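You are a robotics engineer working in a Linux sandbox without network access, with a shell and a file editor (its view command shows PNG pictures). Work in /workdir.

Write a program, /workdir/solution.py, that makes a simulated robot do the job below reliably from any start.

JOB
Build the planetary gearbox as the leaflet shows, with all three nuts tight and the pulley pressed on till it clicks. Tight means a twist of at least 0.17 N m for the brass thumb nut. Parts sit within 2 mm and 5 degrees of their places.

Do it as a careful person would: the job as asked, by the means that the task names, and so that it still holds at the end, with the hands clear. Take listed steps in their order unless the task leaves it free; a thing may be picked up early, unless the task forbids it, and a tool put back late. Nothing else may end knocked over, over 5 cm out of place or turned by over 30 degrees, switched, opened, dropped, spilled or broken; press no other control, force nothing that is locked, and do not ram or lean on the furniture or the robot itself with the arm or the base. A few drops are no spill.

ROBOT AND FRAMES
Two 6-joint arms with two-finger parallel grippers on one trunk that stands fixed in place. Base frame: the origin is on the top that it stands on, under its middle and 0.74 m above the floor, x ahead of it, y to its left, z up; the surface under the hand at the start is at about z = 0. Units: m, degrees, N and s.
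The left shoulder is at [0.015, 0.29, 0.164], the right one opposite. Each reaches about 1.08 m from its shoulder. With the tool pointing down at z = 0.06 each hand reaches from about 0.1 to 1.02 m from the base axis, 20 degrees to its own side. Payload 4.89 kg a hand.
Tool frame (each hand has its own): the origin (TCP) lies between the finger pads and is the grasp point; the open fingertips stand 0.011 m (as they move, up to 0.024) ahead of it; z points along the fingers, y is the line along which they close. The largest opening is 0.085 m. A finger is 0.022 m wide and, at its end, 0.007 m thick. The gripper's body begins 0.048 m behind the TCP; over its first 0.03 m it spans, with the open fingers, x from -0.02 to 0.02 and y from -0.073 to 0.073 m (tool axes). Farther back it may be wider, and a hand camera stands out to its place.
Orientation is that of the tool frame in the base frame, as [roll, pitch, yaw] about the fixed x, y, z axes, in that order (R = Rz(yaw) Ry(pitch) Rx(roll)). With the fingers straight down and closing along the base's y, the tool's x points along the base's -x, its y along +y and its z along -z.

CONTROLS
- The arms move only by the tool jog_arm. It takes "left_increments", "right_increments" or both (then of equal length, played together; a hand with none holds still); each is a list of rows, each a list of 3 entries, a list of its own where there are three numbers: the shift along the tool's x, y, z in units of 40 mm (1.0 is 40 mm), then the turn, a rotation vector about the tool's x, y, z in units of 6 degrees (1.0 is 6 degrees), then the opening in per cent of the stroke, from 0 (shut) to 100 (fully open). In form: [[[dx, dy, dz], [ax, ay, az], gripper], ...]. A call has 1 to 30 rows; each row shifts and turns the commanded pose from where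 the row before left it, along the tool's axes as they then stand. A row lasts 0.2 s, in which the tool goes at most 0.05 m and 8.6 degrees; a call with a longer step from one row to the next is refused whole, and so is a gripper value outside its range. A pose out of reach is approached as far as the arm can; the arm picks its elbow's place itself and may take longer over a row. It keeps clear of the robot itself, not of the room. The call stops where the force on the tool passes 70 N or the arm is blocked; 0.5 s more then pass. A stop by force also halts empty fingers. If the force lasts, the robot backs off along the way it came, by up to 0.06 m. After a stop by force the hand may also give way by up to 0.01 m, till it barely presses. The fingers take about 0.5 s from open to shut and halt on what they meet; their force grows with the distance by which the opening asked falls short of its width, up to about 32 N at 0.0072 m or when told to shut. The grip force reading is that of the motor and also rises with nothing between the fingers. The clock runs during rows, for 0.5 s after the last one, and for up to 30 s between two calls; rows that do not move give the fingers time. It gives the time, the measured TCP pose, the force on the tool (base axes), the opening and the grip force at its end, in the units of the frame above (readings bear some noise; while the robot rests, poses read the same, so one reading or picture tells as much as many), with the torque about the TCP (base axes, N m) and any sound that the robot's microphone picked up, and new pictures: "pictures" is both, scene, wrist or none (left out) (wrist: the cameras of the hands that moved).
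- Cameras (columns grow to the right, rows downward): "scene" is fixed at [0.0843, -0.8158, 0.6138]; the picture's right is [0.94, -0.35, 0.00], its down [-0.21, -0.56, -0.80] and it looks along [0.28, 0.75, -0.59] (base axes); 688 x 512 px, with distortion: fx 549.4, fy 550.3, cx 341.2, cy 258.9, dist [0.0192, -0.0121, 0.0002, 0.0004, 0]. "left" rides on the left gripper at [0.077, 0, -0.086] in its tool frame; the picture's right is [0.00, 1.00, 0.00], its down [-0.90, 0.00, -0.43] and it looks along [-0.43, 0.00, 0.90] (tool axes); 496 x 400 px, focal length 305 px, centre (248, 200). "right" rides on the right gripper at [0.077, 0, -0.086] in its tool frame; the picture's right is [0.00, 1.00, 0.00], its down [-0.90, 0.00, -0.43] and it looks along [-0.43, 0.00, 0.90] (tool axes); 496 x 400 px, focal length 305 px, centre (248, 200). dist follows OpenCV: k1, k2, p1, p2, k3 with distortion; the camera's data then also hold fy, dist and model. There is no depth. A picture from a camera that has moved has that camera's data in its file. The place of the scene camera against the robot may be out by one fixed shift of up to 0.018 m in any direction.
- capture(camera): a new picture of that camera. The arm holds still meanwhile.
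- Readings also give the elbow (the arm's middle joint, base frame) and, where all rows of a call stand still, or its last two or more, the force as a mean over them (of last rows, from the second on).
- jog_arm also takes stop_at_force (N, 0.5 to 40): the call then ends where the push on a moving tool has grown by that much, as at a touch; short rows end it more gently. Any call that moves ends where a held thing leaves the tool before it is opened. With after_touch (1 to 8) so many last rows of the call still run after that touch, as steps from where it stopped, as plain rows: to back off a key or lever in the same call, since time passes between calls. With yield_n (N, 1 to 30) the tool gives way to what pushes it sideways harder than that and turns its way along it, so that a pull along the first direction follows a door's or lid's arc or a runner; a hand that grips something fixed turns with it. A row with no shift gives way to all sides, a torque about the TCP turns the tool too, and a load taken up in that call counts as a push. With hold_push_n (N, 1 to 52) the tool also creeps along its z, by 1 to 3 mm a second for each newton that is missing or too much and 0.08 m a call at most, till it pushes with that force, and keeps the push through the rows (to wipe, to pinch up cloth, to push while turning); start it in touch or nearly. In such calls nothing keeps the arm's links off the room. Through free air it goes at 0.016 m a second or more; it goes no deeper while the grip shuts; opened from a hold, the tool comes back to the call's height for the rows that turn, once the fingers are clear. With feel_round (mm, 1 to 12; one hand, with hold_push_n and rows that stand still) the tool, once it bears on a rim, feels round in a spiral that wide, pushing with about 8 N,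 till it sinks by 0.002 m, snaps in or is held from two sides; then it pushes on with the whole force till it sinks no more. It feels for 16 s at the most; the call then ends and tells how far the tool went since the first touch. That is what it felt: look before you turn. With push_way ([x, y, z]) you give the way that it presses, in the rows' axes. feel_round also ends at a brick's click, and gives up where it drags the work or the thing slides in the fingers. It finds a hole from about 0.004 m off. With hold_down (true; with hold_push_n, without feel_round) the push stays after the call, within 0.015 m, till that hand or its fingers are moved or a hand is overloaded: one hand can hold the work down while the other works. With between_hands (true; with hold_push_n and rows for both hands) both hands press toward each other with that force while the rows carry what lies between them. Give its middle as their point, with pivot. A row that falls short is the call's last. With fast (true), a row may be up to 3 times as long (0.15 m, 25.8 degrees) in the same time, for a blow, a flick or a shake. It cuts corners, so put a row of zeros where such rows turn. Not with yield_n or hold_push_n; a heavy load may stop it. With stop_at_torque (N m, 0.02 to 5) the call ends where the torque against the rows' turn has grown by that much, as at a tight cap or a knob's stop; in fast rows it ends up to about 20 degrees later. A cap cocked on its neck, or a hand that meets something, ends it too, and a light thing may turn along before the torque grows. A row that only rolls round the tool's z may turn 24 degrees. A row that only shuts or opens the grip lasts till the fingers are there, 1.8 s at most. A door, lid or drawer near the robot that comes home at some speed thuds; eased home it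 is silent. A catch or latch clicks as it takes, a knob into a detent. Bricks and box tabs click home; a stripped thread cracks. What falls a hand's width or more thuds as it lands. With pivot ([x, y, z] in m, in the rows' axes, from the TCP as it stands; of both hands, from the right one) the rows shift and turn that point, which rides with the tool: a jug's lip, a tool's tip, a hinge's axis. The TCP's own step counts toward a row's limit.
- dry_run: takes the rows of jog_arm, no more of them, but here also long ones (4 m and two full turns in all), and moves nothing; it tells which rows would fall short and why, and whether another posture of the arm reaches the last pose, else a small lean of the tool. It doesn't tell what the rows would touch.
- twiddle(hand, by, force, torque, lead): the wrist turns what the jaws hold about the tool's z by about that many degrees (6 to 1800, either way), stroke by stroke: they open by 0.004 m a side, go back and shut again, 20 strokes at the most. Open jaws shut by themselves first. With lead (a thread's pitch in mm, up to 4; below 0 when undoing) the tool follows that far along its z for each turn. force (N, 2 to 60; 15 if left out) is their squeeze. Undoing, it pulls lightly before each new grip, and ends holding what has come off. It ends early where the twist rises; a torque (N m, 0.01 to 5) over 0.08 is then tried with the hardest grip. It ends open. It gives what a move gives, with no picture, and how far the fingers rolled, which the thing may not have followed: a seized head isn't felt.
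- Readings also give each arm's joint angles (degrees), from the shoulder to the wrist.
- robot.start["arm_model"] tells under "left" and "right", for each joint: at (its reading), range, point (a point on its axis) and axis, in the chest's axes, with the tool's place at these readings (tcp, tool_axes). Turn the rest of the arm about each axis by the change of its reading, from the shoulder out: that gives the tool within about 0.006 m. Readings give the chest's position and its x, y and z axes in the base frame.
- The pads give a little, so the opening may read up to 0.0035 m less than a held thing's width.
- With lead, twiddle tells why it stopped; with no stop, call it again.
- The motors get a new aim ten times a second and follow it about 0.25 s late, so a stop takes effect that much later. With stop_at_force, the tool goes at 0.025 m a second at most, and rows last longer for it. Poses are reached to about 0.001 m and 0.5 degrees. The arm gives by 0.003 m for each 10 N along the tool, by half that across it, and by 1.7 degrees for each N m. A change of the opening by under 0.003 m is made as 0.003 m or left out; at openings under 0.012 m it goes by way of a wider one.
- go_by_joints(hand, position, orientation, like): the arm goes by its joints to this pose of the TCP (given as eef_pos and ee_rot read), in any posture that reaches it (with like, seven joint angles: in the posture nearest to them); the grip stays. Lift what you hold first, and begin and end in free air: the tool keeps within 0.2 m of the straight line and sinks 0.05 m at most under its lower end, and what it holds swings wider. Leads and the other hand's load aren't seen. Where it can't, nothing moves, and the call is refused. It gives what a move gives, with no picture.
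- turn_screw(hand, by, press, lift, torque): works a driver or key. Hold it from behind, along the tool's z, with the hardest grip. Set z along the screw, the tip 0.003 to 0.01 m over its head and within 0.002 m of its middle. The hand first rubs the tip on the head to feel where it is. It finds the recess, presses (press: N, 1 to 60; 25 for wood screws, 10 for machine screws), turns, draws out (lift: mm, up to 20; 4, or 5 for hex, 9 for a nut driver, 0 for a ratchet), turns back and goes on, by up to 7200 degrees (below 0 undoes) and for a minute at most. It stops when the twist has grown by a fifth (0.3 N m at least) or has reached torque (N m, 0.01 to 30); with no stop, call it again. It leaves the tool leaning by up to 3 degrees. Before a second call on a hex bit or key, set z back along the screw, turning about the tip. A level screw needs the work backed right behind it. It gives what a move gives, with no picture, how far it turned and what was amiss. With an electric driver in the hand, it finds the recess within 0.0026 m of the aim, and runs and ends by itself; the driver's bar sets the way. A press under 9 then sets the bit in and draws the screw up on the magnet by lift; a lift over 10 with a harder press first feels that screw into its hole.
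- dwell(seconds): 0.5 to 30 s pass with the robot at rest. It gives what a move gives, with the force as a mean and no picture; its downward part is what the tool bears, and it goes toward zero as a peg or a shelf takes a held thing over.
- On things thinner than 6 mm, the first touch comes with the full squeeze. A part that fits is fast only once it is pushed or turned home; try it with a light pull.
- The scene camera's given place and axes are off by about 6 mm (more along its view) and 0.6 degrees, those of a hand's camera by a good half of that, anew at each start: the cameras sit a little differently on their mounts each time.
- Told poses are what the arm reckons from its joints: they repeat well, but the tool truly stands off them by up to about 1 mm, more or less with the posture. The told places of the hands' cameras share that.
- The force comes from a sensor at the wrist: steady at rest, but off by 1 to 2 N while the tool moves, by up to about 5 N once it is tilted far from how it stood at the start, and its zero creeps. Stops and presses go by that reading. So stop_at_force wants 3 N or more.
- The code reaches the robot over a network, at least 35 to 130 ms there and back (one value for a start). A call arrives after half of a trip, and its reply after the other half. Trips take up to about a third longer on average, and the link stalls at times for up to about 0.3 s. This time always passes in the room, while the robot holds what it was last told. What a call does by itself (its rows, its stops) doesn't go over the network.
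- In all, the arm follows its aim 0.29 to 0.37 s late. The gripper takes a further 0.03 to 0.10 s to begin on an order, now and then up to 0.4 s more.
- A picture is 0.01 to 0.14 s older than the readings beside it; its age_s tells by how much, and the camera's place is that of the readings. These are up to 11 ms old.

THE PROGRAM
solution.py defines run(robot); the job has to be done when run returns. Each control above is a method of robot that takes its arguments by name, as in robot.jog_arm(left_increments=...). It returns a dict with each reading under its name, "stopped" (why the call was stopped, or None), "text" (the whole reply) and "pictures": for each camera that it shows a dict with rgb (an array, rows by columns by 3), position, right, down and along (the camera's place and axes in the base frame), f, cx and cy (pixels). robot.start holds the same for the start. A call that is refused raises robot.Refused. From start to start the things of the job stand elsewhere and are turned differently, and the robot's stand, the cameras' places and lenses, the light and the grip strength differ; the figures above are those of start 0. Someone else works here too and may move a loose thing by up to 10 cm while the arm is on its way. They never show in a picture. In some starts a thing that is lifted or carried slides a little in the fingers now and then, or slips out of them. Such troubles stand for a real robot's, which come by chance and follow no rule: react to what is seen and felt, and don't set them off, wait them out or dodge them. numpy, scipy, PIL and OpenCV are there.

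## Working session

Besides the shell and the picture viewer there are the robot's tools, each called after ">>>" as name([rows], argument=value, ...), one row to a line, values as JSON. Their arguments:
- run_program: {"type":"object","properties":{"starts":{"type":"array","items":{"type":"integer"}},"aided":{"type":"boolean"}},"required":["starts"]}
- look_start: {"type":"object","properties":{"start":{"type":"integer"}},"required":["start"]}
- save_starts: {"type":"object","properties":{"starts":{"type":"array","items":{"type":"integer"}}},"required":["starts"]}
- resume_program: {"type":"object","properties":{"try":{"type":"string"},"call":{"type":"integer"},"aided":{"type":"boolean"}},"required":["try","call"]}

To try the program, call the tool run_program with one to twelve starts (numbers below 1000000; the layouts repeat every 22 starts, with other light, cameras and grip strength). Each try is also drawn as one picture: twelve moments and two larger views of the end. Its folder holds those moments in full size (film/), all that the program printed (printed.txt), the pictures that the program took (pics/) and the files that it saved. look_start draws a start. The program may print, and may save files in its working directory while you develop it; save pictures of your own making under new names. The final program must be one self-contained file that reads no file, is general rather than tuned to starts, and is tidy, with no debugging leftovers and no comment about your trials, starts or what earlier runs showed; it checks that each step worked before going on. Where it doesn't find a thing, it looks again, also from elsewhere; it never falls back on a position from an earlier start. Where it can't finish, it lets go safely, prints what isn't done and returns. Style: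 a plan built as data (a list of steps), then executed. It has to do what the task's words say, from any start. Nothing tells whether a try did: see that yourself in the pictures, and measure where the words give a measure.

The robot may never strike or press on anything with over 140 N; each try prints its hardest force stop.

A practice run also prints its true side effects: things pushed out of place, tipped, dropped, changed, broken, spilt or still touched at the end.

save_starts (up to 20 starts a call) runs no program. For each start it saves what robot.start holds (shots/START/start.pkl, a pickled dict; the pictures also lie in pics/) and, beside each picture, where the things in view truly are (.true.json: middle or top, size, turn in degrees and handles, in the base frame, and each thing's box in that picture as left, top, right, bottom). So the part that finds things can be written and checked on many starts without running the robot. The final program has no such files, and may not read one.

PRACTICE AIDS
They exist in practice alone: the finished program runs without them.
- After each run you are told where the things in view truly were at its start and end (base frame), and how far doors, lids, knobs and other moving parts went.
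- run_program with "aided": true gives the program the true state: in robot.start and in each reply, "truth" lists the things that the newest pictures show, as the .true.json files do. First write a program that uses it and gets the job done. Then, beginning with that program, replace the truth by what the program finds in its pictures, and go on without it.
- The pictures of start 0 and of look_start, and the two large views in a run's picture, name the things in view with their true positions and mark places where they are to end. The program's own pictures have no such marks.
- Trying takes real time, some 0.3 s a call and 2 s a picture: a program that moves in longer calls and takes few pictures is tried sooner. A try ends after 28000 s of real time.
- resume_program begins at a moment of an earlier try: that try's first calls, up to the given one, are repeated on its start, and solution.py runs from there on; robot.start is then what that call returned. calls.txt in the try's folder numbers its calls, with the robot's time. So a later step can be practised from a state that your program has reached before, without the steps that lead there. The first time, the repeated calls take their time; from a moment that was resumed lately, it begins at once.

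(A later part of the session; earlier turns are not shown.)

```bash
cd /workdir && cat src/p1_shapes.py src/p2_vision.py
```

```text
import itertools
from dataclasses import dataclass, replace
from functools import cache, cached_property

import cv2
import numpy as np
from scipy.spatial import cKDTree
from scipy.spatial.transform import Rotation

# ---------------------------------------------------------------- frames (mm and degrees)

X, Y, Z = np.eye(3)
inv = np.linalg.inv
norm = np.linalg.norm


def frame(x=0.0, y=0.0, z=0.0, yaw=0.0, pitch=0.0, roll=0.0):
    pose = np.eye(4)
    pose[:3, :3] = Rotation.from_euler("xyz", [roll, pitch, yaw], degrees=True).as_matrix()
    pose[:3, 3] = x, y, z
    return pose


def nudged(pose, shift=(0, 0, 0), turn=(0, 0, 0)):
    """The pose shifted, and turned about its own origin, along the outer axes."""
    out = pose.copy()
    out[:3, :3] = Rotation.from_rotvec(np.radians(turn)).as_matrix() @ pose[:3, :3]
    out[:3, 3] += shift
    return out


def turn_of(matrix):
    return Rotation.from_matrix(matrix[:3, :3]).as_rotvec(degrees=True)


def apply(pose, points):
    return np.asarray(points, float) @ pose[:3, :3].T + pose[:3, 3]


def wrap(angle, period=360.0):
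    return (angle + period / 2) % period - period / 2


def unit(angle):
    return np.stack([np.cos(np.radians(angle)), np.sin(np.radians(angle))], -1)


def heading(vector):
    return np.degrees(np.arctan2(vector[1], vector[0]))


def yaw_of(pose):
    return heading(pose[:2, 0])


def lean_of(pose):
    return np.degrees(np.arccos(np.clip(pose[2, 2], -1, 1)))


# ---------------------------------------------------------------- shapes of the parts

def disc(radius, centre=(0, 0)):
    return np.asarray(centre) + radius * unit(np.arange(0, 360, 5.0))


def hull(*outlines):
    return cv2.convexHull(np.vstack(outlines).astype(np.float32))[:, 0].astype(float)


def box(x0, x1, y0, y1):
    return np.array([(x0, y0), (x1, y0), (x1, y1), (x0, y1)], float)


def toothed(count, *corners, start=0.0):
    """A gear's outline; corners are (radius, half width) of a tooth from root to tip."""
    flank = [(r, -np.degrees(w / r)) for r, w in corners]
    tooth = flank + [(r, -a) for r, a in reversed(flank)]
    return np.array([r * unit(start + 360 / count * k + a) for k in range(count) for r, a in tooth])


def along(outline, spacing):
    """Evenly spread points of a closed outline, with their tangents."""
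    steps = np.roll(outline, -1, 0) - outline
    lengths = norm(steps, axis=1)
    ends = np.cumsum(lengths)
    count = max(20, int(ends[-1] / spacing))
    run = (np.arange(count) + 0.5) * ends[-1] / count
    k = np.searchsorted(ends, run)
    tangents = steps[k] / lengths[k, None]
    return outline[k] + tangents * (run - ends[k] + lengths[k])[:, None], tangents


def lifted(points, z):
    return np.column_stack([points, np.full(len(points), z)])


@dataclass
class Prism:
    """An outline drawn out from low to high: added ('body'), taken away ('hole') or painted on ('mark')."""
    role: str
    outline: np.ndarray
    low: float
    high: float
    face: str = "steel"
    side: str = None
    bevel: float = 0.0


class Shape:
    """A solid made of prisms. period is the turn about z after which it looks the same (0: round);
    falls are the rolls at which it can lie when it has fallen over."""

    def __init__(self, prisms, period=0, spacing=1.5, falls=()):
        self.prisms, self.period, self.falls = prisms, period, falls
        self.radius = max(norm(p.outline, axis=1).max() for p in prisms)
        self.height = max(p.high for p in prisms)
        self.levels = np.unique([z for p in prisms for z in (p.low, p.high)])
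        self.grid = max(0.2, self.radius / 320)
        self.half = int(self.radius / self.grid) + 3
        self.slabs = np.zeros((len(self.levels) + 1, 2 * self.half, 2 * self.half), np.uint8)
        for p in prisms:
            corners = np.round((p.outline / self.grid + self.half) * 16).astype(np.int32)
            for k in np.flatnonzero((self.levels > p.low) & (self.levels <= p.high)):
                cv2.fillPoly(self.slabs[k], [corners], int(p.role == "body"), shift=4)
        self.creases = self._creases(spacing)
        self.skin = self._skin(2 * spacing)

    def holds(self, points):
        cells = np.clip(np.round(points[..., :2] / self.grid).astype(int) + self.half, 0, 2 * self.half - 1)
        return self.slabs[np.searchsorted(self.levels, points[..., 2]), cells[..., 1], cells[..., 0]] > 0

    def _creases(self, spacing):
        found = []
        for p in self.prisms:
            points, tangents = along(p.outline, spacing)
            tangents = lifted(tangents, 0)
            outward = np.cross(tangents, Z)
            for z in {p.low, p.high}:
                rim = lifted(points, z)
                filled = sum(self.holds(rim + 2 * self.grid * a * outward + 0.2 * b * Z).astype(int)
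                             for a in (-1, 1) for b in (-1, 1))
                keep = (filled % 2 == 1) | (p.role == "mark")
                found.append(np.c_[rim, tangents, rim - p.bevel * outward][keep])
        return np.vstack(found)

    def _skin(self, spacing):
        """Points spread over the surface."""
        marks = np.arange(-self.radius, self.radius, 1.5 * spacing)
        plane = np.array(list(itertools.product(marks, marks)))
        faces = [lifted(plane[self.holds(lifted(plane, z - 0.1)) != self.holds(lifted(plane, z + 0.1))], z)
                 for z in self.levels]
        walls = [lifted(along(p.outline, spacing)[0], z) for p in self.prisms if p.role != "mark"
                 for z in np.linspace(p.low, p.high, int((p.high - p.low) / spacing / 2) + 2)]
        return np.vstack(faces + walls)

    def resting(self, roll, yaw=0.0):
        """The pose in which it lies on the table at this roll, with its middle over the origin."""
        pose = frame(yaw=yaw, roll=roll)
        return nudged(pose, [*-self.height / 2 * pose[:2, 2], -apply(pose, self.skin)[:, 2].min()])

    def edges(self, eye):
        """Rows of (point, tangent, point as it shows): creases, and round bodies' flanks as seen from eye."""
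        found = [self.creases]
        for p in self.prisms:
            centre = p.outline.mean(0)
            radii = norm(p.outline - centre, axis=1)
            away = norm(eye[:2] - centre)
            if p.role == "body" and np.ptp(radii) < 1e-6 and len(radii) > 4 and away > 1.5 * radii[0]:
                levels = np.arange(p.low + 1.5, p.high - 1, 1.5)
                for sign in (-1, 1):
                    angle = heading(eye[:2] - centre) + sign * np.degrees(np.arccos(radii[0] / away))
                    line = np.c_[np.tile(centre + (radii[0] + 0.3) * unit(angle), (len(levels), 1)), levels]
                    found.append(np.c_[line, np.tile(Z, (len(levels), 1)), line - np.r_[0.3 * unit(angle), 0]])
        return np.vstack(found)


STUD_CIRCLE, PIN_CIRCLE = 54.0, 27.0
STUD_ANGLES, PIN_ANGLES = (90, 210, 330), (30, 150, 270)
STUDS = [STUD_CIRCLE * unit(a) for a in STUD_ANGLES]
PIN_HOLES = [PIN_CIRCLE * unit(a) for a in PIN_ANGLES]
FLANGE = hull(disc(51), *[disc(8.5, c) for c in STUDS])
RING_TEETH, PLANET_TEETH, SUN_TEETH = 42, 15, 12


def bearing(outer, inner, height, seal, paint):
    return Shape([Prism("body", disc(outer), 0, height, "steel", "mirror"),
                  *[Prism("mark", disc(r), z, z, face) for z in (0, height)
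                    for r, face in zip(seal, (paint, "steel"))],
                  Prism("hole", disc(inner), 0, height, "mirror")], falls=(90,))


SHAPES = {
    "housing": Shape([Prism("body", FLANGE, 0, 29.3, "dark", "mirror"),
                      Prism("hole", disc(42.2), 13.6, 29.3, "dark"),
                      Prism("hole", disc(21.4), 7.5, 13.6, "dark"),
                      Prism("hole", disc(15), 0, 7.5, "mirror"),
                      *[Prism("body", disc(2.8, c), 29.3, 69, "steel", "mirror", 0.4) for c in STUDS]], 120, 3),
    "large bearing": bearing(21, 10, 12, (18, 13), "dark"),
    "carrier": Shape([Prism("body", disc(10), 0, 20, "steel", "mirror"),
                      Prism("body", hull(*[disc(9, c) for c in PIN_HOLES]), 20, 29, "steel", "mirror"),
                      *[Prism("hole", disc(4.2, c), 23, 29, "mirror") for c in PIN_HOLES],
                      Prism("body", disc(5), 29, 42, "steel", bevel=0.2)], 120, falls=(-57, -143)),
    "pin": Shape([Prism("body", disc(4), 0, 30, "steel", "mirror", 0.3)], falls=(90,)),
    "ring gear": Shape([Prism("body", FLANGE, 0, 14, "steel", "mirror"),
                        Prism("hole", toothed(RING_TEETH, (40.8, 2.6), (42.6, 1.8), (44.1, 1.0), start=90),
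                              0, 14, "open"),
                        *[Prism("hole", disc(3.1, c), 0, 14, "mirror") for c in STUDS]], 120, 2.5),
    "planet gear": Shape([Prism("body", toothed(PLANET_TEETH, (12.7, 1.5), (16.3, 0.6)), 0, 12, "brass"),
                          Prism("body", disc(9), 12, 22, "brass"),
                          Prism("hole", disc(4.1), 0, 22, "brass")], 24, 1.2, (90, 180)),
    "sun gear": Shape([Prism("body", toothed(SUN_TEETH, (10, 1.6), (13.4, 0.5)), 0, 12, "dark", "mirror"),
                       Prism("body", disc(6), 12, 46, "steel", "mirror"),
                       Prism("body", disc(5), 46, 59, "steel", "mirror", 0.2)], 30, 1.2, (100,)),
    "cover": Shape([Prism("body", FLANGE, 0, 18, "blue"),
                    *[Prism("hole", disc(3.25, c), 0, 18, "blue") for c in STUDS],
                    Prism("body", disc(21), 18, 28, "blue"),
                    Prism("hole", disc(16.2), 23, 28, "blue"),
                    Prism("hole", disc(8), 0, 23, "mirror")], 120, 2.5),
    "thumb nut": Shape([Prism("body", disc(6.5), 0, 5, "brass"),
                        Prism("body", disc(10.9), 5, 14, "brass", bevel=0.4),
                        Prism("hole", disc(3.05), 0, 14, "brass")], falls=(48, 90, 180)),
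    "small bearing": bearing(16, 6, 10, (13.5, 8.7), "red"),
    "pulley": Shape([Prism("body", disc(17), 0, 1, "mirror"),
                     Prism("body", disc(15.2), 1, 15, "steel", "mirror"),
                     Prism("body", disc(17), 15, 16),
                     Prism("hole", disc(5.05), 0, 16, "mirror")], falls=(90,)),
    "shaft rest": Shape([Prism("body", box(-85, 85, -22, 22), 0, 22)], 180, 3),
    "leaflet": Shape([Prism("body", box(0, 328, -210, 210), -1, 0)], 360, 5),
    "stand": Shape([Prism("body", box(-130, 77, -37, 37), 0, 103),
                    Prism("body", disc(62), 0, 50), Prism("body", disc(30, (-25, 0)), 103, 300)], 360, 4),
}
LEAFLET_SLOPE = 54.0


@dataclass(eq=False)
class Thing:
    """A thing at its pose; detail is in pixels to the millimetre of the picture in which it was found."""
    kind: str
    pose: np.ndarray
    score: float = 0.0
    detail: float = 0.0

    @property
    def shape(self):
        return SHAPES[self.kind]

    @property
    def middle(self):
        return apply(self.pose, [0, 0, self.shape.height / 2])

    @property
    def skin(self):
        return apply(self.pose, self.shape.skin)

    def at(self, pose):
        return replace(self, pose=pose)


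def finger_reach(gap):
    """How far the fingertips stand ahead of the TCP at this opening."""
    return np.sqrt(56.6 ** 2 - (gap / 2 - 5.4) ** 2) - 31.9


def finger_blocks(gap):
    """Boxes (x0, x1, y0, y1, z0, z1) in the tool frame that enclose pad, finger and linkage on either side."""
    tip, face = finger_reach(gap), gap / 2
    half = [(11, face, face + 6.5, tip - 38, tip),
            (8, face + 6.5, face + 13, tip - 40, tip - 6),
            (15, face - 1, face + 22, tip - 55, tip - 37),
            (19, min(face, 6), face + 31, tip - 75, tip - 46),
            (19, 6, 58 + face * 0.36, -92, tip - 46 - max(0, 24 - face))]
    return [(-x, x, *sorted((s * y0, s * y1)), z0, z1) for s in (-1, 1) for x, y0, y1, z0, z1 in half]


# ---------------------------------------------------------------- measuring in pictures

RAY = np.r_[0.7, 1.1, 1.6, np.arange(2.2, 30, 1.0), np.arange(30, 110, 2.0)]
ON_TABLE = (8, 8, 0, 0, 0, 8)

# How much a pixel speaks for a surface if it looks like: mat, light, dark, brass, blue, red.
SURFACES = {"open": (0, 0, 0, 0, 0, 0),
            "steel": (-1, 1, 0.1, -1, -1, -0.3),
            "mirror": (-0.05, 0.45, 0.5, -0.2, -0.2, -0.2),
            "dark": (-0.7, 0.25, 1, -1, -1, -1),
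            "brass": (-1, -0.5, 0.3, 1, -1, 0),
            "blue": (-1, -0.7, 0.3, -1, 1, -1),
            "red": (-1, -0.2, -0.3, -0.3, -1, 1.5)}
LABELS = {name: k + 1 for k, name in enumerate(SURFACES)}


def ramp(values, low, high):
    return np.clip((values - low) / (high - low), 0, 1)


def grown(mask, pixels):
    size = 2 * int(round(pixels)) + 1
    return cv2.dilate(mask.astype(np.uint8), cv2.getStructuringElement(cv2.MORPH_ELLIPSE, (size, size))) > 0


class View:
    """A hand camera's picture, with the pose of the tool and the camera's mount on it."""

    def __init__(self, picture, tool, mount, gap):
        self.picture, self.rgb, self.tool, self.mount, self.gap = picture, picture["rgb"], tool, mount, gap
        self.focal, self.centre = picture["f"], np.array([picture["cx"], picture["cy"]]) - 0.5
        self.tones = cv2.GaussianBlur(np.sqrt(self.rgb.astype(np.float32) * 255), (0, 0), 0.6)
        dx, dy = (cv2.Sobel(self.tones, -1, *d) / 8 for d in ((1, 0), (0, 1)))
        self.tensor = np.dstack([(dx * dx).sum(2), (dx * dy).sum(2), (dy * dy).sum(2)])
        self.grain = np.sqrt(np.median(self.tensor[..., 0] + self.tensor[..., 2]))
        fingers = np.zeros(self.rgb.shape[:2], np.uint8)
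        for x0, x1, y0, y1, z0, z1 in finger_blocks(gap):
            corners = list(itertools.product((x0, x1), (y0, y1), (max(z0, -70), z1)))
            cv2.fillConvexPoly(fingers, hull(self.project(corners, inv(mount))).astype(np.int32), 1)
        self.clear = np.pad(~grown(fingers, 3)[4:-4, 4:-4], 4)

    @property
    def camera(self):
        return self.tool @ self.mount

    def project(self, points, seen=None):
        """Pixels of points; seen takes them to the camera's frame (from the base frame if left out)."""
        local = apply(inv(self.camera) if seen is None else seen, points)
        return self.centre + self.focal * local[..., :2] / np.maximum(local[..., 2:], 1.0)

    def ground(self, pixels, z=0.0):
        """Where the rays through pixels meet the level z."""
        camera = self.camera
        rays = lifted((np.atleast_2d(pixels) - self.centre) / self.focal, 1) @ camera[:3, :3].T
        return camera[:3, 3] + rays * (z - camera[2, 3]) / np.minimum(rays[:, 2:], -0.02)

    def detail(self, point):
        """Pixels to the millimetre at that point."""
        return self.focal / max(apply(inv(self.camera), point)[2], 1.0)

    def sample(self, image, pixels):
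        cells = np.clip(np.round(pixels).astype(int), 0, np.array(self.clear.shape[::-1]) - 1)
        return image[cells[..., 1], cells[..., 0]]

    def share_shown(self, thing):
        return self.sample(self.clear, self.project(thing.skin)).mean()

    @cached_property
    def looks(self):
        """For each pixel, how far it looks like mat, light, dark, brass, blue and red."""
        logs = np.log(cv2.GaussianBlur(self.rgb.astype(np.float32), (0, 0), 0.7) + 8)
        colour = np.dstack([logs[..., 0] - logs[..., 1], logs[..., 2] - logs[..., 1], logs.mean(2)])
        greenness = -(colour[..., 0] + colour[..., 1]) - abs(colour[..., 0] - colour[..., 1]) / 2
        mat = (self.clear & (greenness > np.percentile(greenness[self.clear], 85) - 0.1)).astype(np.float32)
        for width in (15, 6):
            small = cv2.resize(np.dstack([colour * mat[..., None], mat]), None, fx=0.25, fy=0.25,
                               interpolation=cv2.INTER_AREA)
            around = cv2.GaussianBlur(small, (0, 0), width) + 0.02 * small.mean((0, 1))
            red, blue, light = np.moveaxis(colour - cv2.resize(around[..., :3] / around[..., 3:], mat.shape[::-1]), 2, 0)
            grey, warm = 4.3 * red + 3.2 * blue, 0.6 * red - 0.8 * blue
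            shares = [ramp(np.minimum(warm - 0.08, -0.03 - blue), 0, 0.12), ramp(-warm, 0.12, 0.25), ramp(red, 0.28, 0.42)]
            shares[2] = shares[2] * (1 - shares[0])
            plain = np.clip(1 - sum(shares), 0, 1)
            other = plain * np.maximum(ramp(grey, 0.2, 0.6), ramp(-light, 0.8, 1.2))
            dark = ramp(-light, 0.15, 0.55)
            mat = ((plain - other > 0.9) & self.clear).astype(np.float32)
        return np.dstack([plain - other, other * (1 - dark), other * dark, *shares]).astype(np.float32)

    def paint(self, thing, corner=(0, 0), size=None, scale=1.0):
        """The thing's surfaces as labels, in a window of the picture."""
        canvas = np.zeros(self.clear.shape if size is None else size[::-1], np.uint8)
        seen = inv(self.camera) @ thing.pose
        from_above = inv(seen)[2, 3] > thing.shape.height / 2
        prisms = thing.shape.prisms
        if not from_above:
            prisms = [p for p in prisms[::-1] if p.role == "body"] + [p for p in prisms if p.role != "body" and p.low == 0]
        for p in prisms:
            far, near = (((self.project(lifted(p.outline, z), seen) - corner + 0.5) * scale - 0.5) * 16
                         for z in ((p.low, p.high) if from_above else (p.high, p.low)))
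            if p.role == "body":
                cv2.fillConvexPoly(canvas, hull(far, near).astype(np.int32), LABELS[p.side or p.face], shift=4)
            if p.high > 0 or not from_above:
                cv2.fillPoly(canvas, [near.astype(np.int32)], LABELS[p.face], shift=4)
        return canvas

    def edges(self, thing, others=()):
        """The thing's edge points that are in sight, with their pixels and the normals there."""
        seen = inv(self.camera) @ thing.pose
        eye = inv(seen)[:3, 3]
        rows = thing.shape.edges(eye)
        rows = rows[self.sample(self.clear, self.project(rows[:, 6:], seen))]
        for solid in [thing, *others]:
            toward = eye - rows[:, :3]
            rays = rows[:, None, :3] + RAY[:, None] * (toward / norm(toward, axis=1)[:, None])[:, None]
            rows = rows[~solid.shape.holds(apply(inv(solid.pose) @ thing.pose, rays)).any(1)]
        pixels = self.project(rows[:, 6:], seen)
        run = self.project(rows[:, 6:] + 0.1 * rows[:, 3:6], seen) - pixels
        normals = run[:, ::-1] * [1, -1] / np.maximum(norm(run, axis=1), 1e-9)[:, None]
        return apply(thing.pose, rows[:, 6:]), pixels, normals

    def support(self, pixels, normals):
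        """How well each pixel lies on an edge with that normal, from 0 to 1."""
        grid = pixels.reshape(-1, len(normals), 2).astype(np.float32)
        xx, xy, yy = np.moveaxis(cv2.remap(self.tensor, grid, None, cv2.INTER_LINEAR), 2, 0)
        nx, ny = normals.T
        across = np.maximum(xx * nx * nx + 2 * xy * nx * ny + yy * ny * ny, 0)
        strength = np.maximum(np.sqrt(across) - np.sqrt(np.maximum(xx + yy - across, 0)), 0)
        return strength / (strength + 3 + 2 * self.grain)

    def nearest_edges(self, pixels, normals, reach):
        """The edge found along each normal within reach pixels, with a weight."""
        steps = np.arange(-reach - 1, reach + 1.01, 0.25)
        lines = pixels[:, None] + steps[:, None] * normals[:, None]
        tangents = normals[:, None, ::-1] * [1, -1]
        profile = sum(cv2.remap(self.tones, (lines + k * tangents).astype(np.float32), None, cv2.INTER_CUBIC)
                      for k in (-1, 0, 1)) / 3
        slope, steps = norm(profile[:, 6:] - profile[:, :-6], axis=2) / 1.5, steps[4:-4]
        left, mid, right = slope[:, :-2], slope[:, 1:-1], slope[:, 2:]
        peaks = mid * ((mid >= left) & (mid > right))
        best = np.arange(len(pixels)), (np.sqrt(peaks) * np.exp(-(steps / reach) ** 2)).argmax(1)
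        bend = np.minimum(left[best] - 2 * mid[best] + right[best], -1e-6)
        offset = steps[best[1]] + np.clip(0.125 * (left[best] - right[best]) / bend, -0.25, 0.25)
        return pixels + offset[:, None] * normals, peaks[best] ** 2 / (peaks[best] ** 2 + (4 + 3 * self.grain) ** 2)


def edge_score(thing, view, others=()):
    _, pixels, normals = view.edges(thing, others)
    return view.support(pixels, normals).mean() if len(pixels) >= 12 else 0.0


def spread(reaches, axes=(X, Y), step=0.5):
    """A grid of shifts along the axes."""
    marks = [np.arange(-reach, reach + step / 2, step) for reach in reaches]
    return np.array(list(itertools.product(*marks))) @ np.array(axes)


def search(thing, view, shifts, turns=(0,), others=()):
    """The thing at the best of the poses that these shifts and turns about its own axis give."""
    best = 0.0, thing
    for turn in turns:
        turned = thing.at(thing.pose @ frame(yaw=turn))
        points, _, normals = view.edges(turned, others)
        if len(points) >= 12:
            scores = view.support(view.project(points + shifts[:, None]), normals).mean(1)
            if scores.max() > best[0]:
                best = scores.max(), thing.at(nudged(turned.pose, shifts[scores.argmax()]))
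    return best[1]


def fit(group, views, freedom=ON_TABLE, others=(), reaches=(3, 2, 1.5, 1.5), mount_freedom=(0,) * 6):
    """Lays the edges of a rigid group of things on those in the views, and gives the group so moved. Freedom is
    the expected error, as three shifts and three turns. With mount_freedom the views' mount is corrected as well."""
    sigma = np.array([*freedom, *mount_freedom], float)
    free = np.flatnonzero(sigma)
    mount, pivot, change = views[0].mount, frame(*group[0].middle), np.zeros(12)

    def motion(x):
        return nudged(pivot, x[:3], x[3:6]) @ inv(pivot)

    def misfit(x, matches):
        seen_from, moved = mount @ nudged(np.eye(4), x[6:9], x[9:]), motion(x) @ inv(motion(change))
        return np.concatenate([((view.project(points, inv(view.tool @ seen_from) @ moved) - found) * normals).sum(1)
                               for view, points, normals, found, _ in matches])

    for reach in reaches:
        placed, matches = [thing.at(motion(change) @ thing.pose) for thing in group], []
        for view, thing in itertools.product(views, placed):
            points, pixels, normals = view.edges(thing, [*others, *(t for t in placed if t is not thing)])
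            if len(points) >= 12:
                matches.append((view, points, normals, *view.nearest_edges(pixels, normals, reach)))
        if not matches:
            break
        trust = np.concatenate([m[-1] for m in matches])
        base = misfit(change, matches)
        slopes = np.array([(misfit(change + 0.01 * np.eye(12)[k], matches) - base) / 0.01 for k in free]).T
        step = np.zeros(len(free))
        for _ in range(5):
            weighted = slopes.T * trust / (1 + ((base + slopes @ step) / (0.3 * reach)) ** 2)
            step = -np.linalg.solve(weighted @ slopes + np.diag(sigma[free] ** -2.0),
                                    weighted @ base + change[free] / sigma[free] ** 2)
        change[free] += step
        if any(mount_freedom):
            for view in views:
                view.mount = mount @ nudged(np.eye(4), change[6:9], change[9:])
    return [thing.at(motion(change) @ thing.pose) for thing in group]


# ---------------------------------------------------------------- finding things in pictures

WORK_AREA = (-60, 650, -560, 560)


@cache
def attitudes(kind):
    """The poses, by roll, in which a thing of this kind may lie."""
    shape = SHAPES[kind]
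    upright = np.arange(0, shape.period, 8) if shape.period > 100 else [0]
    return {roll: [shape.resting(roll, yaw) for yaw in (np.arange(0, 360, 15) if roll % 180 else upright)]
            for roll in (0, *shape.falls)}


def best_match(view, gains, blob, kind, poses):
    """Slides the kind's picture in these poses over a blob; gives the best gain and the thing that has it."""
    shape = SHAPES[kind]
    rows, columns = np.nonzero(blob)
    low, high = np.array([columns.min(), rows.min()]), np.array([columns.max(), rows.max()])
    centre = (low + high) // 2
    size = np.hypot(shape.radius, shape.height / 2)
    radius = 1.3 * size * view.detail(view.ground(centre, shape.height / 2)[0])
    shrink = max(1, int(radius / 18))
    half = int(radius / shrink) + 2
    slack = ((high - low) // 2 // shrink + half // 2 + 1).astype(int)
    corner = centre - (half + slack) * shrink
    window = np.float32([[1, 0, -corner[0]], [0, 1, -corner[1]]]), tuple((2 * (half + slack) * shrink).tolist())
    maps, best = {}, (-np.inf, None)
    for pose in poses:
        level = apply(pose, [0, 0, shape.height / 2])[2]
        anchor = view.ground(centre, level)[0] * [1, 1, 0]
        labels = view.paint(Thing(kind, nudged(pose, anchor)), centre - half * shrink, (2 * half, 2 * half), 1 / shrink)
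        total = np.zeros(2 * slack[::-1] + 1, np.float32)
        for label in np.unique(labels[labels > 0]):
            if label not in maps:
                maps[label] = cv2.resize(cv2.warpAffine(gains[label - 1], *window), None, fx=1 / shrink, fy=1 / shrink,
                                         interpolation=cv2.INTER_AREA)
            total += cv2.matchTemplate(maps[label], (labels == label).astype(np.float32), cv2.TM_CCORR)
        _, gain, _, peak = cv2.minMaxLoc(total)
        if gain * shrink ** 2 > best[0]:
            place = view.ground(centre + (peak - slack) * shrink, level)[0] * [1, 1, 0]
            best = gain * shrink ** 2, Thing(kind, nudged(pose, place), detail=view.detail(place))
    return best


def refined(thing, view, others=()):
    """The thing with its edges laid on the picture's, and with the score of that."""
    shape = thing.shape
    turns = np.arange(0, shape.period, 3) if 0 < shape.period < 100 else (0,)
    thing = search(thing, view, spread((3, 3)), turns, others)
    thing, = fit([thing], [view], others=others, reaches=(5, 3, 2, 1.5, 1.5) if shape.period > 100 else (2, 1.5, 1.5))
    return replace(thing, score=edge_score(thing, view, others))


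def identify(view, gains, blob, kinds):
    """The thing that explains a blob best, or None."""
    square = view.detail(view.ground(np.argwhere(blob).mean(0)[::-1])[0]) ** 2
    evidence = dict(zip(SURFACES, np.maximum(gains[:, blob], 0).sum(1) / square))
    matches = []
    for kind in kinds:
        shape = SHAPES[kind]
        if 0.15 < max(evidence[p.face] for p in shape.prisms if p.role == "body") / shape.radius ** 2 \
                and blob.sum() / square < 12 * shape.radius * max(shape.radius, shape.height):
            matches += [best_match(view, gains, blob, kind, poses) for poses in attitudes(kind).values()]
    top = max([gain for gain, _ in matches], default=0)
    rated = []
    for gain, thing in sorted(matches, key=lambda m: -m[0])[:5]:
        if gain > max(0.7 * top, 3):
            thing = refined(thing, view)
            labels = view.paint(thing)
            gain = sum(gains[k - 1][labels == k].sum() for k in LABELS.values())
            rated.append((gain / top + thing.score + 0.08 * (lean_of(thing.pose) < 5), thing))
    return max(rated, key=lambda r: r[0])[1] if rated else None


def detect(view, kinds, known=()):
    """The things of these kinds that stand wholly in view, apart from the known ones."""
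    free = view.clear.copy()
    for thing in known:
        free &= ~grown(view.paint(thing) > 0, 3 + 4 * view.detail(thing.pose[:3, 3]))
    x, y = view.ground(np.indices(free.shape)[::-1].reshape(2, -1).T).T[:2].reshape(2, *free.shape)
    gains = np.moveaxis(view.looks @ np.float32(list(SURFACES.values())).T, 2, 0) * free
    left = free & (view.looks[..., 0] < 0.6) & (WORK_AREA[0] < x) & (x < WORK_AREA[1]) & (WORK_AREA[2] < y) & (y < WORK_AREA[3])
    found = []
    for _ in range(40):
        count, blobs, stats, _ = cv2.connectedComponentsWithStats(left.astype(np.uint8))
        if count < 2 or stats[1:, 4].max() < 8:
            break
        blob = blobs == 1 + stats[1:, 4].argmax()
        thing = identify(view, gains, blob, kinds)
        covered = grown(view.paint(thing) > LABELS["open"], 2 + 3 * thing.detail) if thing else blob
        if thing is None or thing.score < 0.3 or view.share_shown(thing) < 0.9 or not (covered & blob).any():
            covered |= blob
        else:
            found.append(thing)
        left &= ~covered
        gains *= ~covered
    return found


def is_gone(thing, view):
    """Whether the view shows bare mat where the thing should be."""
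    solid = view.paint(thing) > 0
    near = grown(solid, 6 * view.detail(thing.middle))
    if not solid.any() or view.share_shown(thing) < 0.95:
        return False
    return (near & (view.looks[..., 0] < 0.7)).sum() < 0.1 * solid.sum()


def find_leaflet(views):
    """The leaflet, by the lower edge and the sides with which it stands out from the mat."""
    def rim(inset):
        return [(inset, y, 0) for y in np.linspace(-200, 200, 15)] + \
               [(x, side * (210 - inset), 0) for x in (15, 30, 50, 70, 90) for side in (-1, 1)]

    points = np.array(rim(9) + rim(40) + rim(-9))
    wanted = np.repeat([-1, -1, 2], len(points) // 3)
    shifts = spread((160, 320), step=8) + [470, 0, 0]
    best = -np.inf, None
    for yaw in range(-20, 21, 4):
        pose = frame(yaw=yaw, pitch=-LEAFLET_SLOPE)
        places = apply(pose, points) + shifts[:, None]
        scores = sum(v.sample((v.looks[..., 0] - 0.5) * v.clear, v.project(places)) @ wanted for v in views)
        if scores.max() > best[0]:
            best = scores.max(), nudged(pose, shifts[scores.argmax()])
    return fit([Thing("leaflet", best[1])], views, reaches=(12, 9, 6, 4, 3))[0]
```

```bash
cd /workdir && cat src/p3_arm.py src/p4_grips.py
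```

```text
# ---------------------------------------------------------------- the arms

STROKE = 85.3
WRIST = 242.0
HAND_BLOCKS = [(-28, 28, -42, 42, -98, -48), (-38, 38, -38, 38, -200, -98), (-54, 102, -20, 20, -120, -80),
               (-58, 58, -58, 58, -300, -185)]


class Trouble(Exception):
    """Something went wrong that another look or another try may mend."""


class Missing(Exception):
    """The job cannot go on."""


def tool_down(x, y, z, yaw, pitch=0.0):
    return frame(x, y, z, yaw, pitch, 180)


def raised(pose, height):
    return nudged(pose, [0, 0, height])


def between(start, end, share):
    whole = inv(start) @ end
    return start @ nudged(np.eye(4), share * whole[:3, 3], share * turn_of(whole))


class Arm:
    """One arm with its gripper and camera."""

    def __init__(self, robot, side, readings):
        self.robot, self.side, self.readings = robot, side, readings
        self.base = np.array(robot.start["arm_model"][side]["point"][0][:2]) * 1000
        self.sign = np.sign(self.base[1])
        self.opening = min(self.gap, STROKE)
        self.mount = frame(77, 0, -86, pitch=-25.5) @ frame(yaw=90)

    def read(self, name):
        return np.array(self.readings[f"{self.side}_{name}"], float)

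    @property
    def tool(self):
        roll, pitch, yaw = self.read("ee_rot")
        return frame(*self.read("eef_pos") * 1000, yaw, pitch, roll)

    @property
    def gap(self):
        return float(self.read("grip_width")) * 1000

    def plane(self, out):
        """The heading of the arm's plane when its wrist stands at out from the base."""
        return heading(out) + self.sign * np.degrees(np.arcsin(127 / max(norm(out), 130)))

    def polar(self, pose):
        """The pose as (the wrist's distance and bearing from the base, height, wrist turn, lean out, lean across)."""
        out = apply(pose, [0, 0, -WRIST])[:2] - self.base
        local = frame(yaw=-self.plane(out))[:3, :3] @ pose[:3, :3] @ frame(roll=180)[:3, :3]
        lean_out, lean_across, turn = Rotation.from_matrix(local).as_euler("YXZ", degrees=True)
        bearing = wrap(heading(out) + 60 * self.sign) - 60 * self.sign
        return np.array([norm(out), bearing, pose[2, 3], wrap(turn - 180), lean_out, lean_across])

    def pose_at(self, radius, bearing, z, turn, lean_out, lean_across):
        out = radius * unit(bearing)
        pose = frame(yaw=self.plane(out), pitch=lean_out) @ frame(roll=lean_across) @ tool_down(0, 0, 0, turn + 180)
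        pose[:3, 3] = *(self.base + out + WRIST * pose[:2, 2]), z
        return pose

    def sweep(self, start, end, step=44.0):
        """Poses from start to end round the arm's base, without winding the wrist past its stop."""
        a, b = self.polar(start), self.polar(end)
        probe = [self.pose_at(*q) for q in np.linspace(a, b, 11)]
        moves = [inv(p) @ q for p, q in zip(probe, probe[1:])]
        count = int(10 * max(max(norm(m[:3, 3]) / step, norm(turn_of(m)) / 8) for m in moves)) + 1
        return [self.pose_at(*q) for q in np.linspace(a, b, count + 1)[1:]]

    def suits(self, pose):
        """Whether the pose lies in the part of the table where this arm works with ease."""
        radius, _, _, turn, _, _ = self.polar(pose)
        return 255 < radius < 900 and abs(turn) < 150 and self.sign * pose[1, 3] > -190

    def clearance(self, tool, gap, points, load=None):
        """How far hand, wrist and load keep from the points and from the table, with the tool at this pose."""
        across = np.r_[unit(self.plane(apply(tool, [0, 0, -WRIST])[:2] - self.base) + 90), 0] @ tool[:3, :3]
        knuckle = -WRIST * Z - 100 * np.cross(Z, across) / norm(across[:2])
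        blocks = finger_blocks(gap) + HAND_BLOCKS
        blocks += [np.c_[c - 55, c + 55].ravel() for c in (knuckle, knuckle + 120 * self.sign * across)]
        if load is not None:
            blocks += [np.c_[load.skin.min(0), load.skin.max(0)].ravel()]
        low, high = np.array(blocks)[:, ::2], np.array(blocks)[:, 1::2]
        local = apply(inv(tool), points)
        local = local[((local > low.min(0) - 30) & (local < high.max(0) + 30)).all(1)][:, None]
        apart = norm(np.maximum(np.maximum(low - local, local - high), 0), axis=2).min(initial=30)
        return apart, tool[2, 3] + np.minimum(low * tool[2, :3], high * tool[2, :3]).sum(1).min()

    def rows(self, poses, step, turn):
        """Rows for jog_arm that lead through the poses."""
        stations = [self.tool]
        for pose in poses:
            start = stations[-1]
            whole = inv(start) @ pose
            count = int(max(norm(whole[:3, 3]) / step, norm(turn_of(whole)) / turn)) + 1
            stations += [between(start, pose, (k + 1) / count) for k in range(count)]
        moves = [inv(a) @ b for a, b in zip(stations, stations[1:])]
        return [[(m[:3, 3] / 40).tolist(), (turn_of(m) / 6).tolist(), self.opening / STROKE * 100] for m in moves]

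    def call(self, control, **arguments):
        reply = getattr(self.robot, control)(**arguments)
        self.readings.update(reply)
        return reply

    def jog(self, *poses, step=48.0, turn=8.4, rest=1, **options):
        """Moves through the poses and stands still for some rows; gives the robot's last reply."""
        rows = self.rows(poses, step, turn) + [[[0, 0, 0], [0, 0, 0], self.opening / STROKE * 100]] * rest
        while True:
            batch, rows = rows[:30], rows[30:]
            extras = {name: value for name, value in options.items() if name != "pictures" or not rows}
            reply = self.call("jog_arm", **{f"{self.side}_increments": batch}, **extras)
            if reply["stopped"] or not rows:
                return reply

    def move(self, *poses, **options):
        """Moves through free air, and makes sure that the tool got there."""
        reply = self.jog(*poses, **options)
        if reply["stopped"]:
            raise Trouble(f"the {self.side} arm was stopped: {reply['stopped']}")
        if poses and (norm((self.tool - poses[-1])[:3, 3]) > 8 or norm(turn_of(inv(self.tool) @ poses[-1])) > 5):
            raise Trouble(f"the {self.side} arm fell short")
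        return reply

    def settle(self, pose):
        """Goes to the pose and takes up what the joints' play leaves over."""
        for _ in range(4):
            self.move(pose, step=12)
            if norm((self.tool - pose)[:2, 3]) < 0.3:
                break

    def reaches(self, pose):
        """Whether the arm can get to the pose from where it stands."""
        way = self.sweep(self.tool, raised(pose, 100))[::-6][::-1] + [pose]
        try:
            reply = self.robot.dry_run(**{f"{self.side}_increments": self.rows(way, 400, 90)})
        except self.robot.Refused:
            return False
        return "every row is in reach" in reply["text"]

    def grip(self, opening):
        self.opening = float(np.clip(opening, 0, STROKE))
        self.jog()

    def look(self, *poses, **options):
        """Moves through the poses, comes to rest and takes a picture."""
        reply = self.move(*poses, rest=4 if poses else 1, pictures="wrist", **options)
        return View(reply["pictures"][self.side], self.tool, self.mount, self.gap)


# ---------------------------------------------------------------- ways to hold a part

@dataclass(frozen=True)
class Neck:
    """Where the pads can hold a part: it has this width from low to high, across each of the closings."""
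    width: float
    low: float
    high: float
    offset: float = 0.0
    closings: tuple = tuple(range(0, 180, 15))

    def point(self, closing, z):
        return np.r_[self.offset * unit(closing), z]


NECKS = {
    "housing": [Neck(10.3, 14, 29, 45.85, PIN_ANGLES)],
    "large bearing": [Neck(42, 0, 12)],
    "carrier": [Neck(10, 29, 42), Neck(20, 0, 20)],
    "pin": [Neck(8, 0, 30)],
    "ring gear": [Neck(23.2, 0, 14, 50.9, STUD_ANGLES)],
    "planet gear": [Neck(18, 12, 22), Neck(32, 0, 12)],
    "sun gear": [Neck(12, 12, 46)],
    "cover": [Neck(42, 18, 28)],
    "thumb nut": [Neck(22, 5, 14)],
    "small bearing": [Neck(32, 0, 10)],
    "pulley": [Neck(34, 0, 16)],
}
WEIGHTS = {"housing": 6.0, "ring gear": 3.0, "cover": 3.0}
SAME_BOTH_ENDS = ("large bearing", "pin", "small bearing", "pulley")


@dataclass
class Hold:
    """A tool pose that holds a part. A relay only serves to set the part down again, in the pose 'landing'."""
    part: Thing
    tool: np.ndarray
    width: float
    cost: float
    landing: np.ndarray = None
    spare: float = 14.0
    arm: Arm = None


def ends_up(part):
    """The part, and the same part described the other way up if its two ends are alike."""
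    flipped = part.at(part.pose @ frame(z=part.shape.height, roll=180))
    return [p for p in (part, flipped) if lean_of(p.pose) < 100] if part.kind in SAME_BOTH_ENDS else [part]


def on_table(shape, pose):
    """The pose moved so that the shape rests on the table with its middle over the origin."""
    turned = nudged(pose, -apply(pose, [0, 0, shape.height / 2]))
    return raised(turned, -apply(turned, shape.skin)[:, 2].min())


def fitting_holds(part, tip):
    """Holds along the part's axis, with the fingertips this far above its foot."""
    neck = NECKS[part.kind][0]
    for end, closing, side in itertools.product(ends_up(part), neck.closings, (-90, 90)):
        if lean_of(end.pose) < 62:
            grip = tool_down(*neck.point(closing, tip + finger_reach(neck.width)), closing + side)
            yield Hold(end, end.pose @ grip, neck.width, 0.0)


def pad_place(part, neck, closing, axes, landing):
    """The tool pose with these axes that has most of the neck between the pads, and that length."""
    middle = neck.point(closing, (neck.low + neck.high) / 2)
    to_tool = axes.T @ part.pose[:3, :3]
    line = np.arange(neck.low, neck.high, 0.5)[:, None] * Z - middle[2] * Z
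    line, skin = line @ to_tool.T, (part.shape.skin - middle) @ to_tool.T
    wider = skin[(abs(skin[:, 1]) > neck.width / 2 + 0.8) & (abs(skin[:, 1]) < neck.width / 2 + 13)]
    tips = spread((20, 24), (X, Z), 1.0)

    def within(points, margin):
        return (abs(points[:, 0] - tips[:, :1]) < 11 + margin) & (points[:, 2] < tips[:, 2:] + margin)

    length = within(line, -0.5).sum(1) / 2 * ~within(wider, 1.2).any(1)
    for pose in (part.pose, landing):
        up = pose[2, :3] @ to_tool.T
        length *= apply(pose, middle)[2] + tips @ up - 11 * abs(up[0]) > 1.0
    best = np.argmax(np.minimum(length, 14) - 0.05 * norm(tips, axis=1))
    tool = np.eye(4)
    tool[:3, :3], tool[:3, 3] = axes, apply(part.pose, middle) + axes @ (tips[best] - finger_reach(neck.width) * Z)
    return tool, length[best]


def relay_holds(part):
    """Holds, most of them slanted, by which the part can be set down elsewhere and more nearly upright."""
    for end, neck in itertools.product(ends_up(part), NECKS[part.kind]):
        tilt = lean_of(end.pose)
        level = heading(np.cross(Z, end.pose[:3, 2]) @ end.pose[:3, :3])
        lying = 20 < tilt < 160
        for closing, side in itertools.product([level] if lying else neck.closings, (-1, 1)):
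            across = end.pose[:3, :3] @ np.r_[unit(closing), 0]
            hinge = across if tilt > 20 else end.pose[:3, :3] @ np.r_[unit(level), 0]
            for goal in {0, *map(abs, end.shape.falls)}:
                if not -10 < tilt - goal < 110:
                    continue
                turn = Rotation.from_rotvec(np.radians(goal - tilt) * hinge).as_matrix()
                landing = on_table(end.shape, nudged(end.pose, turn=(goal - tilt) * hinge))
                for lean in range(-50, 51, 5) if lying else (-45, -35, -25, 0, 25, 35, 45):
                    axes = nudged(tool_down(0, 0, 0, heading(across) + 90 * side), turn=lean * across)[:3, :3]
                    lean_after = np.degrees(np.arccos(np.clip(-(turn @ axes)[2, 2], -1, 1)))
                    if lean_after < 61:
                        tool, length = pad_place(end, neck, closing, axes, landing)
                        if length >= 3:
                            cost = 20 + goal / 3 + (lean ** 2 + lean_after ** 2) / 600 - min(length, 8)
                            yield Hold(end, tool, neck.width, cost, landing)
```

```bash
cd /workdir && cat src/p5_table.py
```

```text
# ---------------------------------------------------------------- the work on the table

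CRUISE = 125.0
LOOSE_KINDS = (*NECKS, "shaft rest")
FLANGED = ("housing", "ring gear", "cover")

# Rounds of (x, distance to the side, height, yaw) from which each hand looks the table over.
SURVEYS = (((470, 230, 300, 180), (310, 230, 300, 180), (140, 170, 300, 180)),
           ((520, 400, 300, 150), (330, 400, 240, 100), (440, 110, 290, 180), (300, 110, 230, 200), (170, 130, 230, 130)))


def merit(thing):
    return thing.score + 0.5 * thing.detail + 0.15 * (lean_of(thing.pose) < 5)


class Table:
    """What lies where, and the two arms that look at it and move it."""

    def __init__(self, robot):
        readings = dict(robot.start)
        self.arms = [Arm(robot, side, readings) for side in ("left", "right")]
        self.fixed = [Thing("stand", np.eye(4))]
        self.loose, self.built = [], []
        self.load, self.width = None, 0.0
        self.surveys = itertools.cycle(SURVEYS[::-1])

    # ---- moving about

    def obstacles(self, without=None):
        points = [thing.skin for thing in self.fixed + self.loose + self.built if thing is not without]
        behind = [thing.skin[::5] * [1, 1, share] for thing in self.fixed[1:] for share in (0.1, 0.4, 0.7)]
        return np.vstack(points + behind)

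    def lifted_clear(self, pose, points, margin):
        """The pose raised till the hand and its load keep the margin from everything."""
        gap = self.arm.gap if self.load else STROKE
        while min(self.arm.clearance(pose, gap, points, self.load)) < margin and pose[2, 3] < 420:
            pose = raised(pose, 8)
        return pose

    def route(self, goal):
        """Poses to the goal over whatever is in the way; a load is carried low and slowly."""
        arm, points = self.arm, self.obstacles()
        step, margin, floor = (24, 15, 0) if self.load else (42, 24, CRUISE)
        way = [arm.tool] + arm.sweep(arm.tool, goal, step)
        heights = np.array([self.lifted_clear(raised(p, max(floor - p[2, 3], 0) if floor else 0), points, margin)[2, 3]
                            for p in way])
        run = np.arange(len(way)) * step
        heights = (heights - 0.7 * abs(run - run[:, None])).max(1)
        return [raised(pose, z - pose[2, 3]) for pose, z in zip(way, heights)] + [goal]

    def travel(self, goal, look=False):
        go = self.arm.look if look else self.arm.move
        try:
            return go(*self.route(goal), step=32 if self.load else 49)
        finally:
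            self.check_load()

    def look_from(self, pose):
        if not self.load:
            self.arm.opening = STROKE
        return self.travel(self.lifted_clear(pose, self.obstacles(), 15), look=True)

    def park(self):
        spot = tool_down(450, self.arm.sign * 600, 300, 180 + self.arm.sign * 40)
        if norm((self.arm.tool - spot)[:3, 3]) > 20:
            self.travel(spot)

    def use(self, arm):
        if arm is not self.arm:
            self.park()
            self.arm = arm

    # ---- looking

    def take_in(self, view, kinds=LOOSE_KINDS):
        """Brings the list of loose things up to date with a view; gives those found in it."""
        self.loose = [thing for thing in self.loose if not is_gone(thing, view)]
        cut_off = [thing for thing in self.loose if 0 < view.share_shown(thing) < 0.9]
        found = detect(view, kinds, self.fixed + self.built + cut_off)
        for new in found:
            rivals = [old for old in self.loose
                      if norm((old.middle - new.middle)[:2]) < max(0.8 * old.shape.radius, 0.8 * new.shape.radius, 12)]
            if all(merit(new) > merit(old) for old in rivals):
                self.loose = [old for old in self.loose if old not in rivals] + [new]
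        LOG("found", [(t.kind, fmt(t.pose), round(t.score, 2)) for t in found])  #D
        return found

    def survey_views(self, stations):
        views = []
        for arm in sorted(self.arms, key=lambda a: a is not self.arm):
            self.use(arm)
            views += [(arm, self.look_from(tool_down(x, arm.sign * y, z, arm.sign * yaw))) for x, y, z, yaw in stations]
        return views

    def take_in_all(self, views, kinds=LOOSE_KINDS):
        for view in views:
            self.take_in(view, kinds)
        self.loose = [thing for thing in self.loose if not any(is_gone(thing, view) for view in views)]

    def look_around(self):
        """The first look: finds the leaflet and the parts, and the true places of the two hand cameras."""
        for self.arm in self.arms:
            self.arm.move(raised(self.arm.tool, max(300 - self.arm.tool[2, 3], 0)))
        self.use(self.arms[0])
        taken = self.survey_views(SURVEYS[0])
        self.fixed[1:] = [find_leaflet([view for _, view in taken])]
        self.take_in_all([view for _, view in taken], FLANGED)
        for arm in self.arms[::-1]:
            self.use(arm)
            self.calibrate()
        views = [View(view.picture, view.tool, arm.mount, view.gap) for arm, view in taken]
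        self.fixed[1:] = fit(self.fixed[1:], views, reaches=(9, 6, 4, 3))
        self.loose = []
        self.take_in_all(views)

    def calibrate(self):
        """Finds the camera's place on the hand, by looking at one large part from all sides."""
        arm = self.arm
        for _ in range(4):
            plans = []
            for part in [thing for thing in self.loose if thing.kind in FLANGED and thing.score > 0.45]:
                middle = arm.plane(part.middle[:2] - arm.base) + 180
                poses = [tool_down(*part.middle[:2], part.shape.height / 2 + z, middle + turn) @ frame(back)
                         for turn, back, z in ((-100, 0, 85), (-30, -20, 170), (30, -45, 75), (100, 0, 85))]
                if all(map(arm.suits, poses)):
                    plans.append((part.kind == "housing", part.score, part, poses))
            if plans:
                *_, part, poses = max(plans, key=lambda plan: plan[:2])
                views = [self.look_from(pose) for pose in poses]
                start, = min([[t] for t in detect(views[1], [part.kind], self.fixed)] or [[part]],
                             key=lambda t: norm(t[0].middle - part.middle))
                placed, = fit([start], views, reaches=(14, 12, 9, 6, 4, 3, 2, 1.5, 1.5),
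                              mount_freedom=(5, 5, 5, 1, 1, 1))
                LOG("calibration", arm.side, part.kind, fmt(placed.pose), fmt(views[0].mount), [round(edge_score(placed, v), 2) for v in views])  #D
                if min(edge_score(placed, view) for view in views) > 0.42:
                    arm.mount = views[0].mount
                    return
                self.loose.remove(part)
            self.take_in_all([view for _, view in self.survey_views(next(self.surveys))], FLANGED)
            self.use(arm)
        raise Trouble(f"the {arm.side} hand's camera could not be calibrated")

    def candidate(self, kind):
        """The likeliest loose part of this kind; the table is looked over again if none is known."""
        for _ in range(3):
            known = [thing for thing in self.loose if thing.kind == kind]
            if known:
                return max(known, key=lambda t: min(t.score, 0.45) + 0.15 * (lean_of(t.pose) < 5)
                           + 0.05 * (self.arm.sign * t.middle[1] > 0))
            self.take_in_all([view for _, view in self.survey_views(next(self.surveys))])
        raise Missing(f"no {kind} is to be seen")

    def inspect(self, hold):
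        """Measures the part from close by, from the side from which it is to be taken."""
        part, arm = hold.part, self.arm
        station = nudged(hold.tool, part.middle - hold.tool[:3, 3]) @ frame(-25, 0, -85 - part.shape.radius / 2)
        view = self.look_from(station)
        self.loose = [t for t in self.loose if t.kind != part.kind or norm(t.middle - part.middle) > 5]
        found = [thing for thing in self.take_in(view) if thing.kind == part.kind]
        nearest = min(found, key=lambda t: norm(t.middle - part.middle), default=None)
        if nearest is None:
            self.look_near(part.middle)
        if nearest is None or norm(nearest.middle - part.middle) > 30:
            raise Trouble(f"the {part.kind} is not where it was")
        self.loose = [t for t in self.loose if t.kind != part.kind or norm(t.middle - nearest.middle) > 8] + [nearest]
        return nearest

    def look_near(self, point):
        """Takes in the surroundings of a point from higher up."""
        out = point[:2] - self.arm.base
        out *= np.clip(norm(out), 270, 850) / norm(out)
        self.take_in(self.look_from(tool_down(*self.arm.base + out, 290, self.arm.plane(out) + 180)))

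    # ---- taking and setting down

    def choose_hold(self, part, tip, fitters):
        """The best way to take the part: so that one of the fitters can fit it, else as a relay."""
        points = self.obstacles(part)
        for holds, arms in ((fitting_holds(part, tip), fitters), (relay_holds(part), self.arms)):
            rated = []
            for hold, arm in itertools.product(holds, arms):
                if not arm.suits(hold.tool):
                    continue
                for spare in (14, 7):
                    apart, above = arm.clearance(hold.tool, hold.width + spare, points)
                    if apart > 2 and above > 0.3:
                        cost = (hold.cost - min(apart, 10) - spare / 4 + abs(arm.polar(hold.tool)[3]) / 40
                                + 3 * (arm is not self.arm) - arm.sign * part.middle[1] / 100)
                        rated.append(replace(hold, cost=cost, spare=spare, arm=arm))
                        break
            for hold in sorted(rated, key=lambda h: h.cost)[:20]:
                self.use(hold.arm)
                if hold.arm.reaches(hold.tool):
                    return hold
        raise Trouble(f"the {part.kind} cannot be gripped where it lies")

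    def pick(self, part, hold):
        arm = self.arm
        local = apply(inv(hold.tool), part.skin)
        back = finger_reach(hold.width) - local[:, 2].min() + 8
        height = max(-apply(inv(hold.tool), arm.tool[:3, 3])[2], back)
        arm.opening = hold.width + hold.spare
        arm.move(hold.tool @ frame(z=-height), hold.tool @ frame(z=-back - 6), step=30)
        arm.settle(hold.tool @ frame(z=-back))
        blocked = arm.jog(hold.tool, step=4, stop_at_force=5)["stopped"]
        if not blocked:
            arm.grip(0)
        LOG("grip", arm.gap, "err", fmt(inv(hold.tool) @ arm.tool), blocked)  #D
        if blocked or not -3.5 < arm.gap - hold.width < 2:
            self.let_go(hold.width + hold.spare, back + 10)
            raise Trouble(f"the fingers did not get hold of the {part.kind}")
        self.loose.remove(part)
        self.load, self.width = hold.part.at(inv(arm.tool) @ hold.part.pose), arm.gap

    def check_load(self):
        """Raises Trouble if the part has left the fingers, and notes where to look for it."""
        if self.load and self.arm.gap < self.width - 3.5:
            lost, self.load = self.load, None
            below = (self.arm.tool @ lost.pose)[:2, 3]
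            self.loose.append(Thing(lost.kind, frame(*below), score=1.0))
            raise Trouble(f"the {lost.kind} slipped out of the fingers")

    def let_go(self, opening, retreat):
        self.arm.grip(opening)
        self.load = None
        self.arm.move(self.arm.tool @ frame(z=-retreat), step=20)

    def set_down(self, landing, fitters, roomy=False):
        """Sets the load down in the pose 'landing', on a free spot from which one of the fitters can take it."""
        arm, load, points = self.arm, self.load, self.obstacles()
        here = (arm.tool @ load.pose)[:2, 3]
        spots = spread((160, 360), step=20) + [310, 0, 0]
        room = cKDTree(points[:, :2]).query(spots[:, :2])[0] - load.shape.radius
        ease = np.array([[norm(spot[:2] - a.base) - 600 * (a.sign * spot[1] < -150) for a in fitters] for spot in spots])
        ease = ease.min(1) - 40 if roomy else ease.max(1)
        costs = norm(spots[:, :2] - here, axis=1) - 8 * np.minimum(room, 40) + 1e3 * (room < 12) + 1e3 * (ease < 290)
        rated = []
        for k, yaw in itertools.product(np.argsort(costs)[:12], range(0, 360, 30)):
            pose = frame(*spots[k], yaw) @ landing
            tool = pose @ inv(load.pose)
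            if arm.suits(tool):
                apart, above = arm.clearance(tool, self.width + 12, points)
                if apart > 6 and above > 0.3:
                    rated.append((costs[k] + abs(arm.polar(tool)[3] - arm.polar(arm.tool)[3]) - 5 * apart, pose, tool))
        for _, pose, tool in sorted(rated, key=lambda r: r[0])[:20]:
            if arm.reaches(tool):
                self.travel(raised(tool, 16))
                arm.jog(raised(tool, -4), step=1.5, stop_at_force=3 + WEIGHTS.get(load.kind, 0))
                self.check_load()
                LOG("set down", load.kind, fmt(pose), "err", fmt(inv(tool) @ arm.tool))  #D
                self.let_go(self.width + 12, finger_reach(self.width) - load.skin[:, 2].min() + 10)
                self.loose.append(Thing(load.kind, pose, score=1.0))
                return
        raise Trouble(f"there is no free spot for the {load.kind}")

    def take(self, kind, tip, fitters):
        """Finds a part and takes it; tells whether it is now held so that it can be fitted."""
        hold = self.choose_hold(self.candidate(kind), tip, fitters)
        part = self.inspect(hold)
        hold = self.choose_hold(part, tip, fitters)
        LOG("hold", self.arm.side, fmt(hold.tool), hold.width, hold.spare, "relay" if hold.landing is not None else "direct", "part", fmt(part.pose))  #D
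        self.pick(part, hold)
        if hold.landing is not None:
            self.set_down(hold.landing, fitters)
        return hold.landing is None
```

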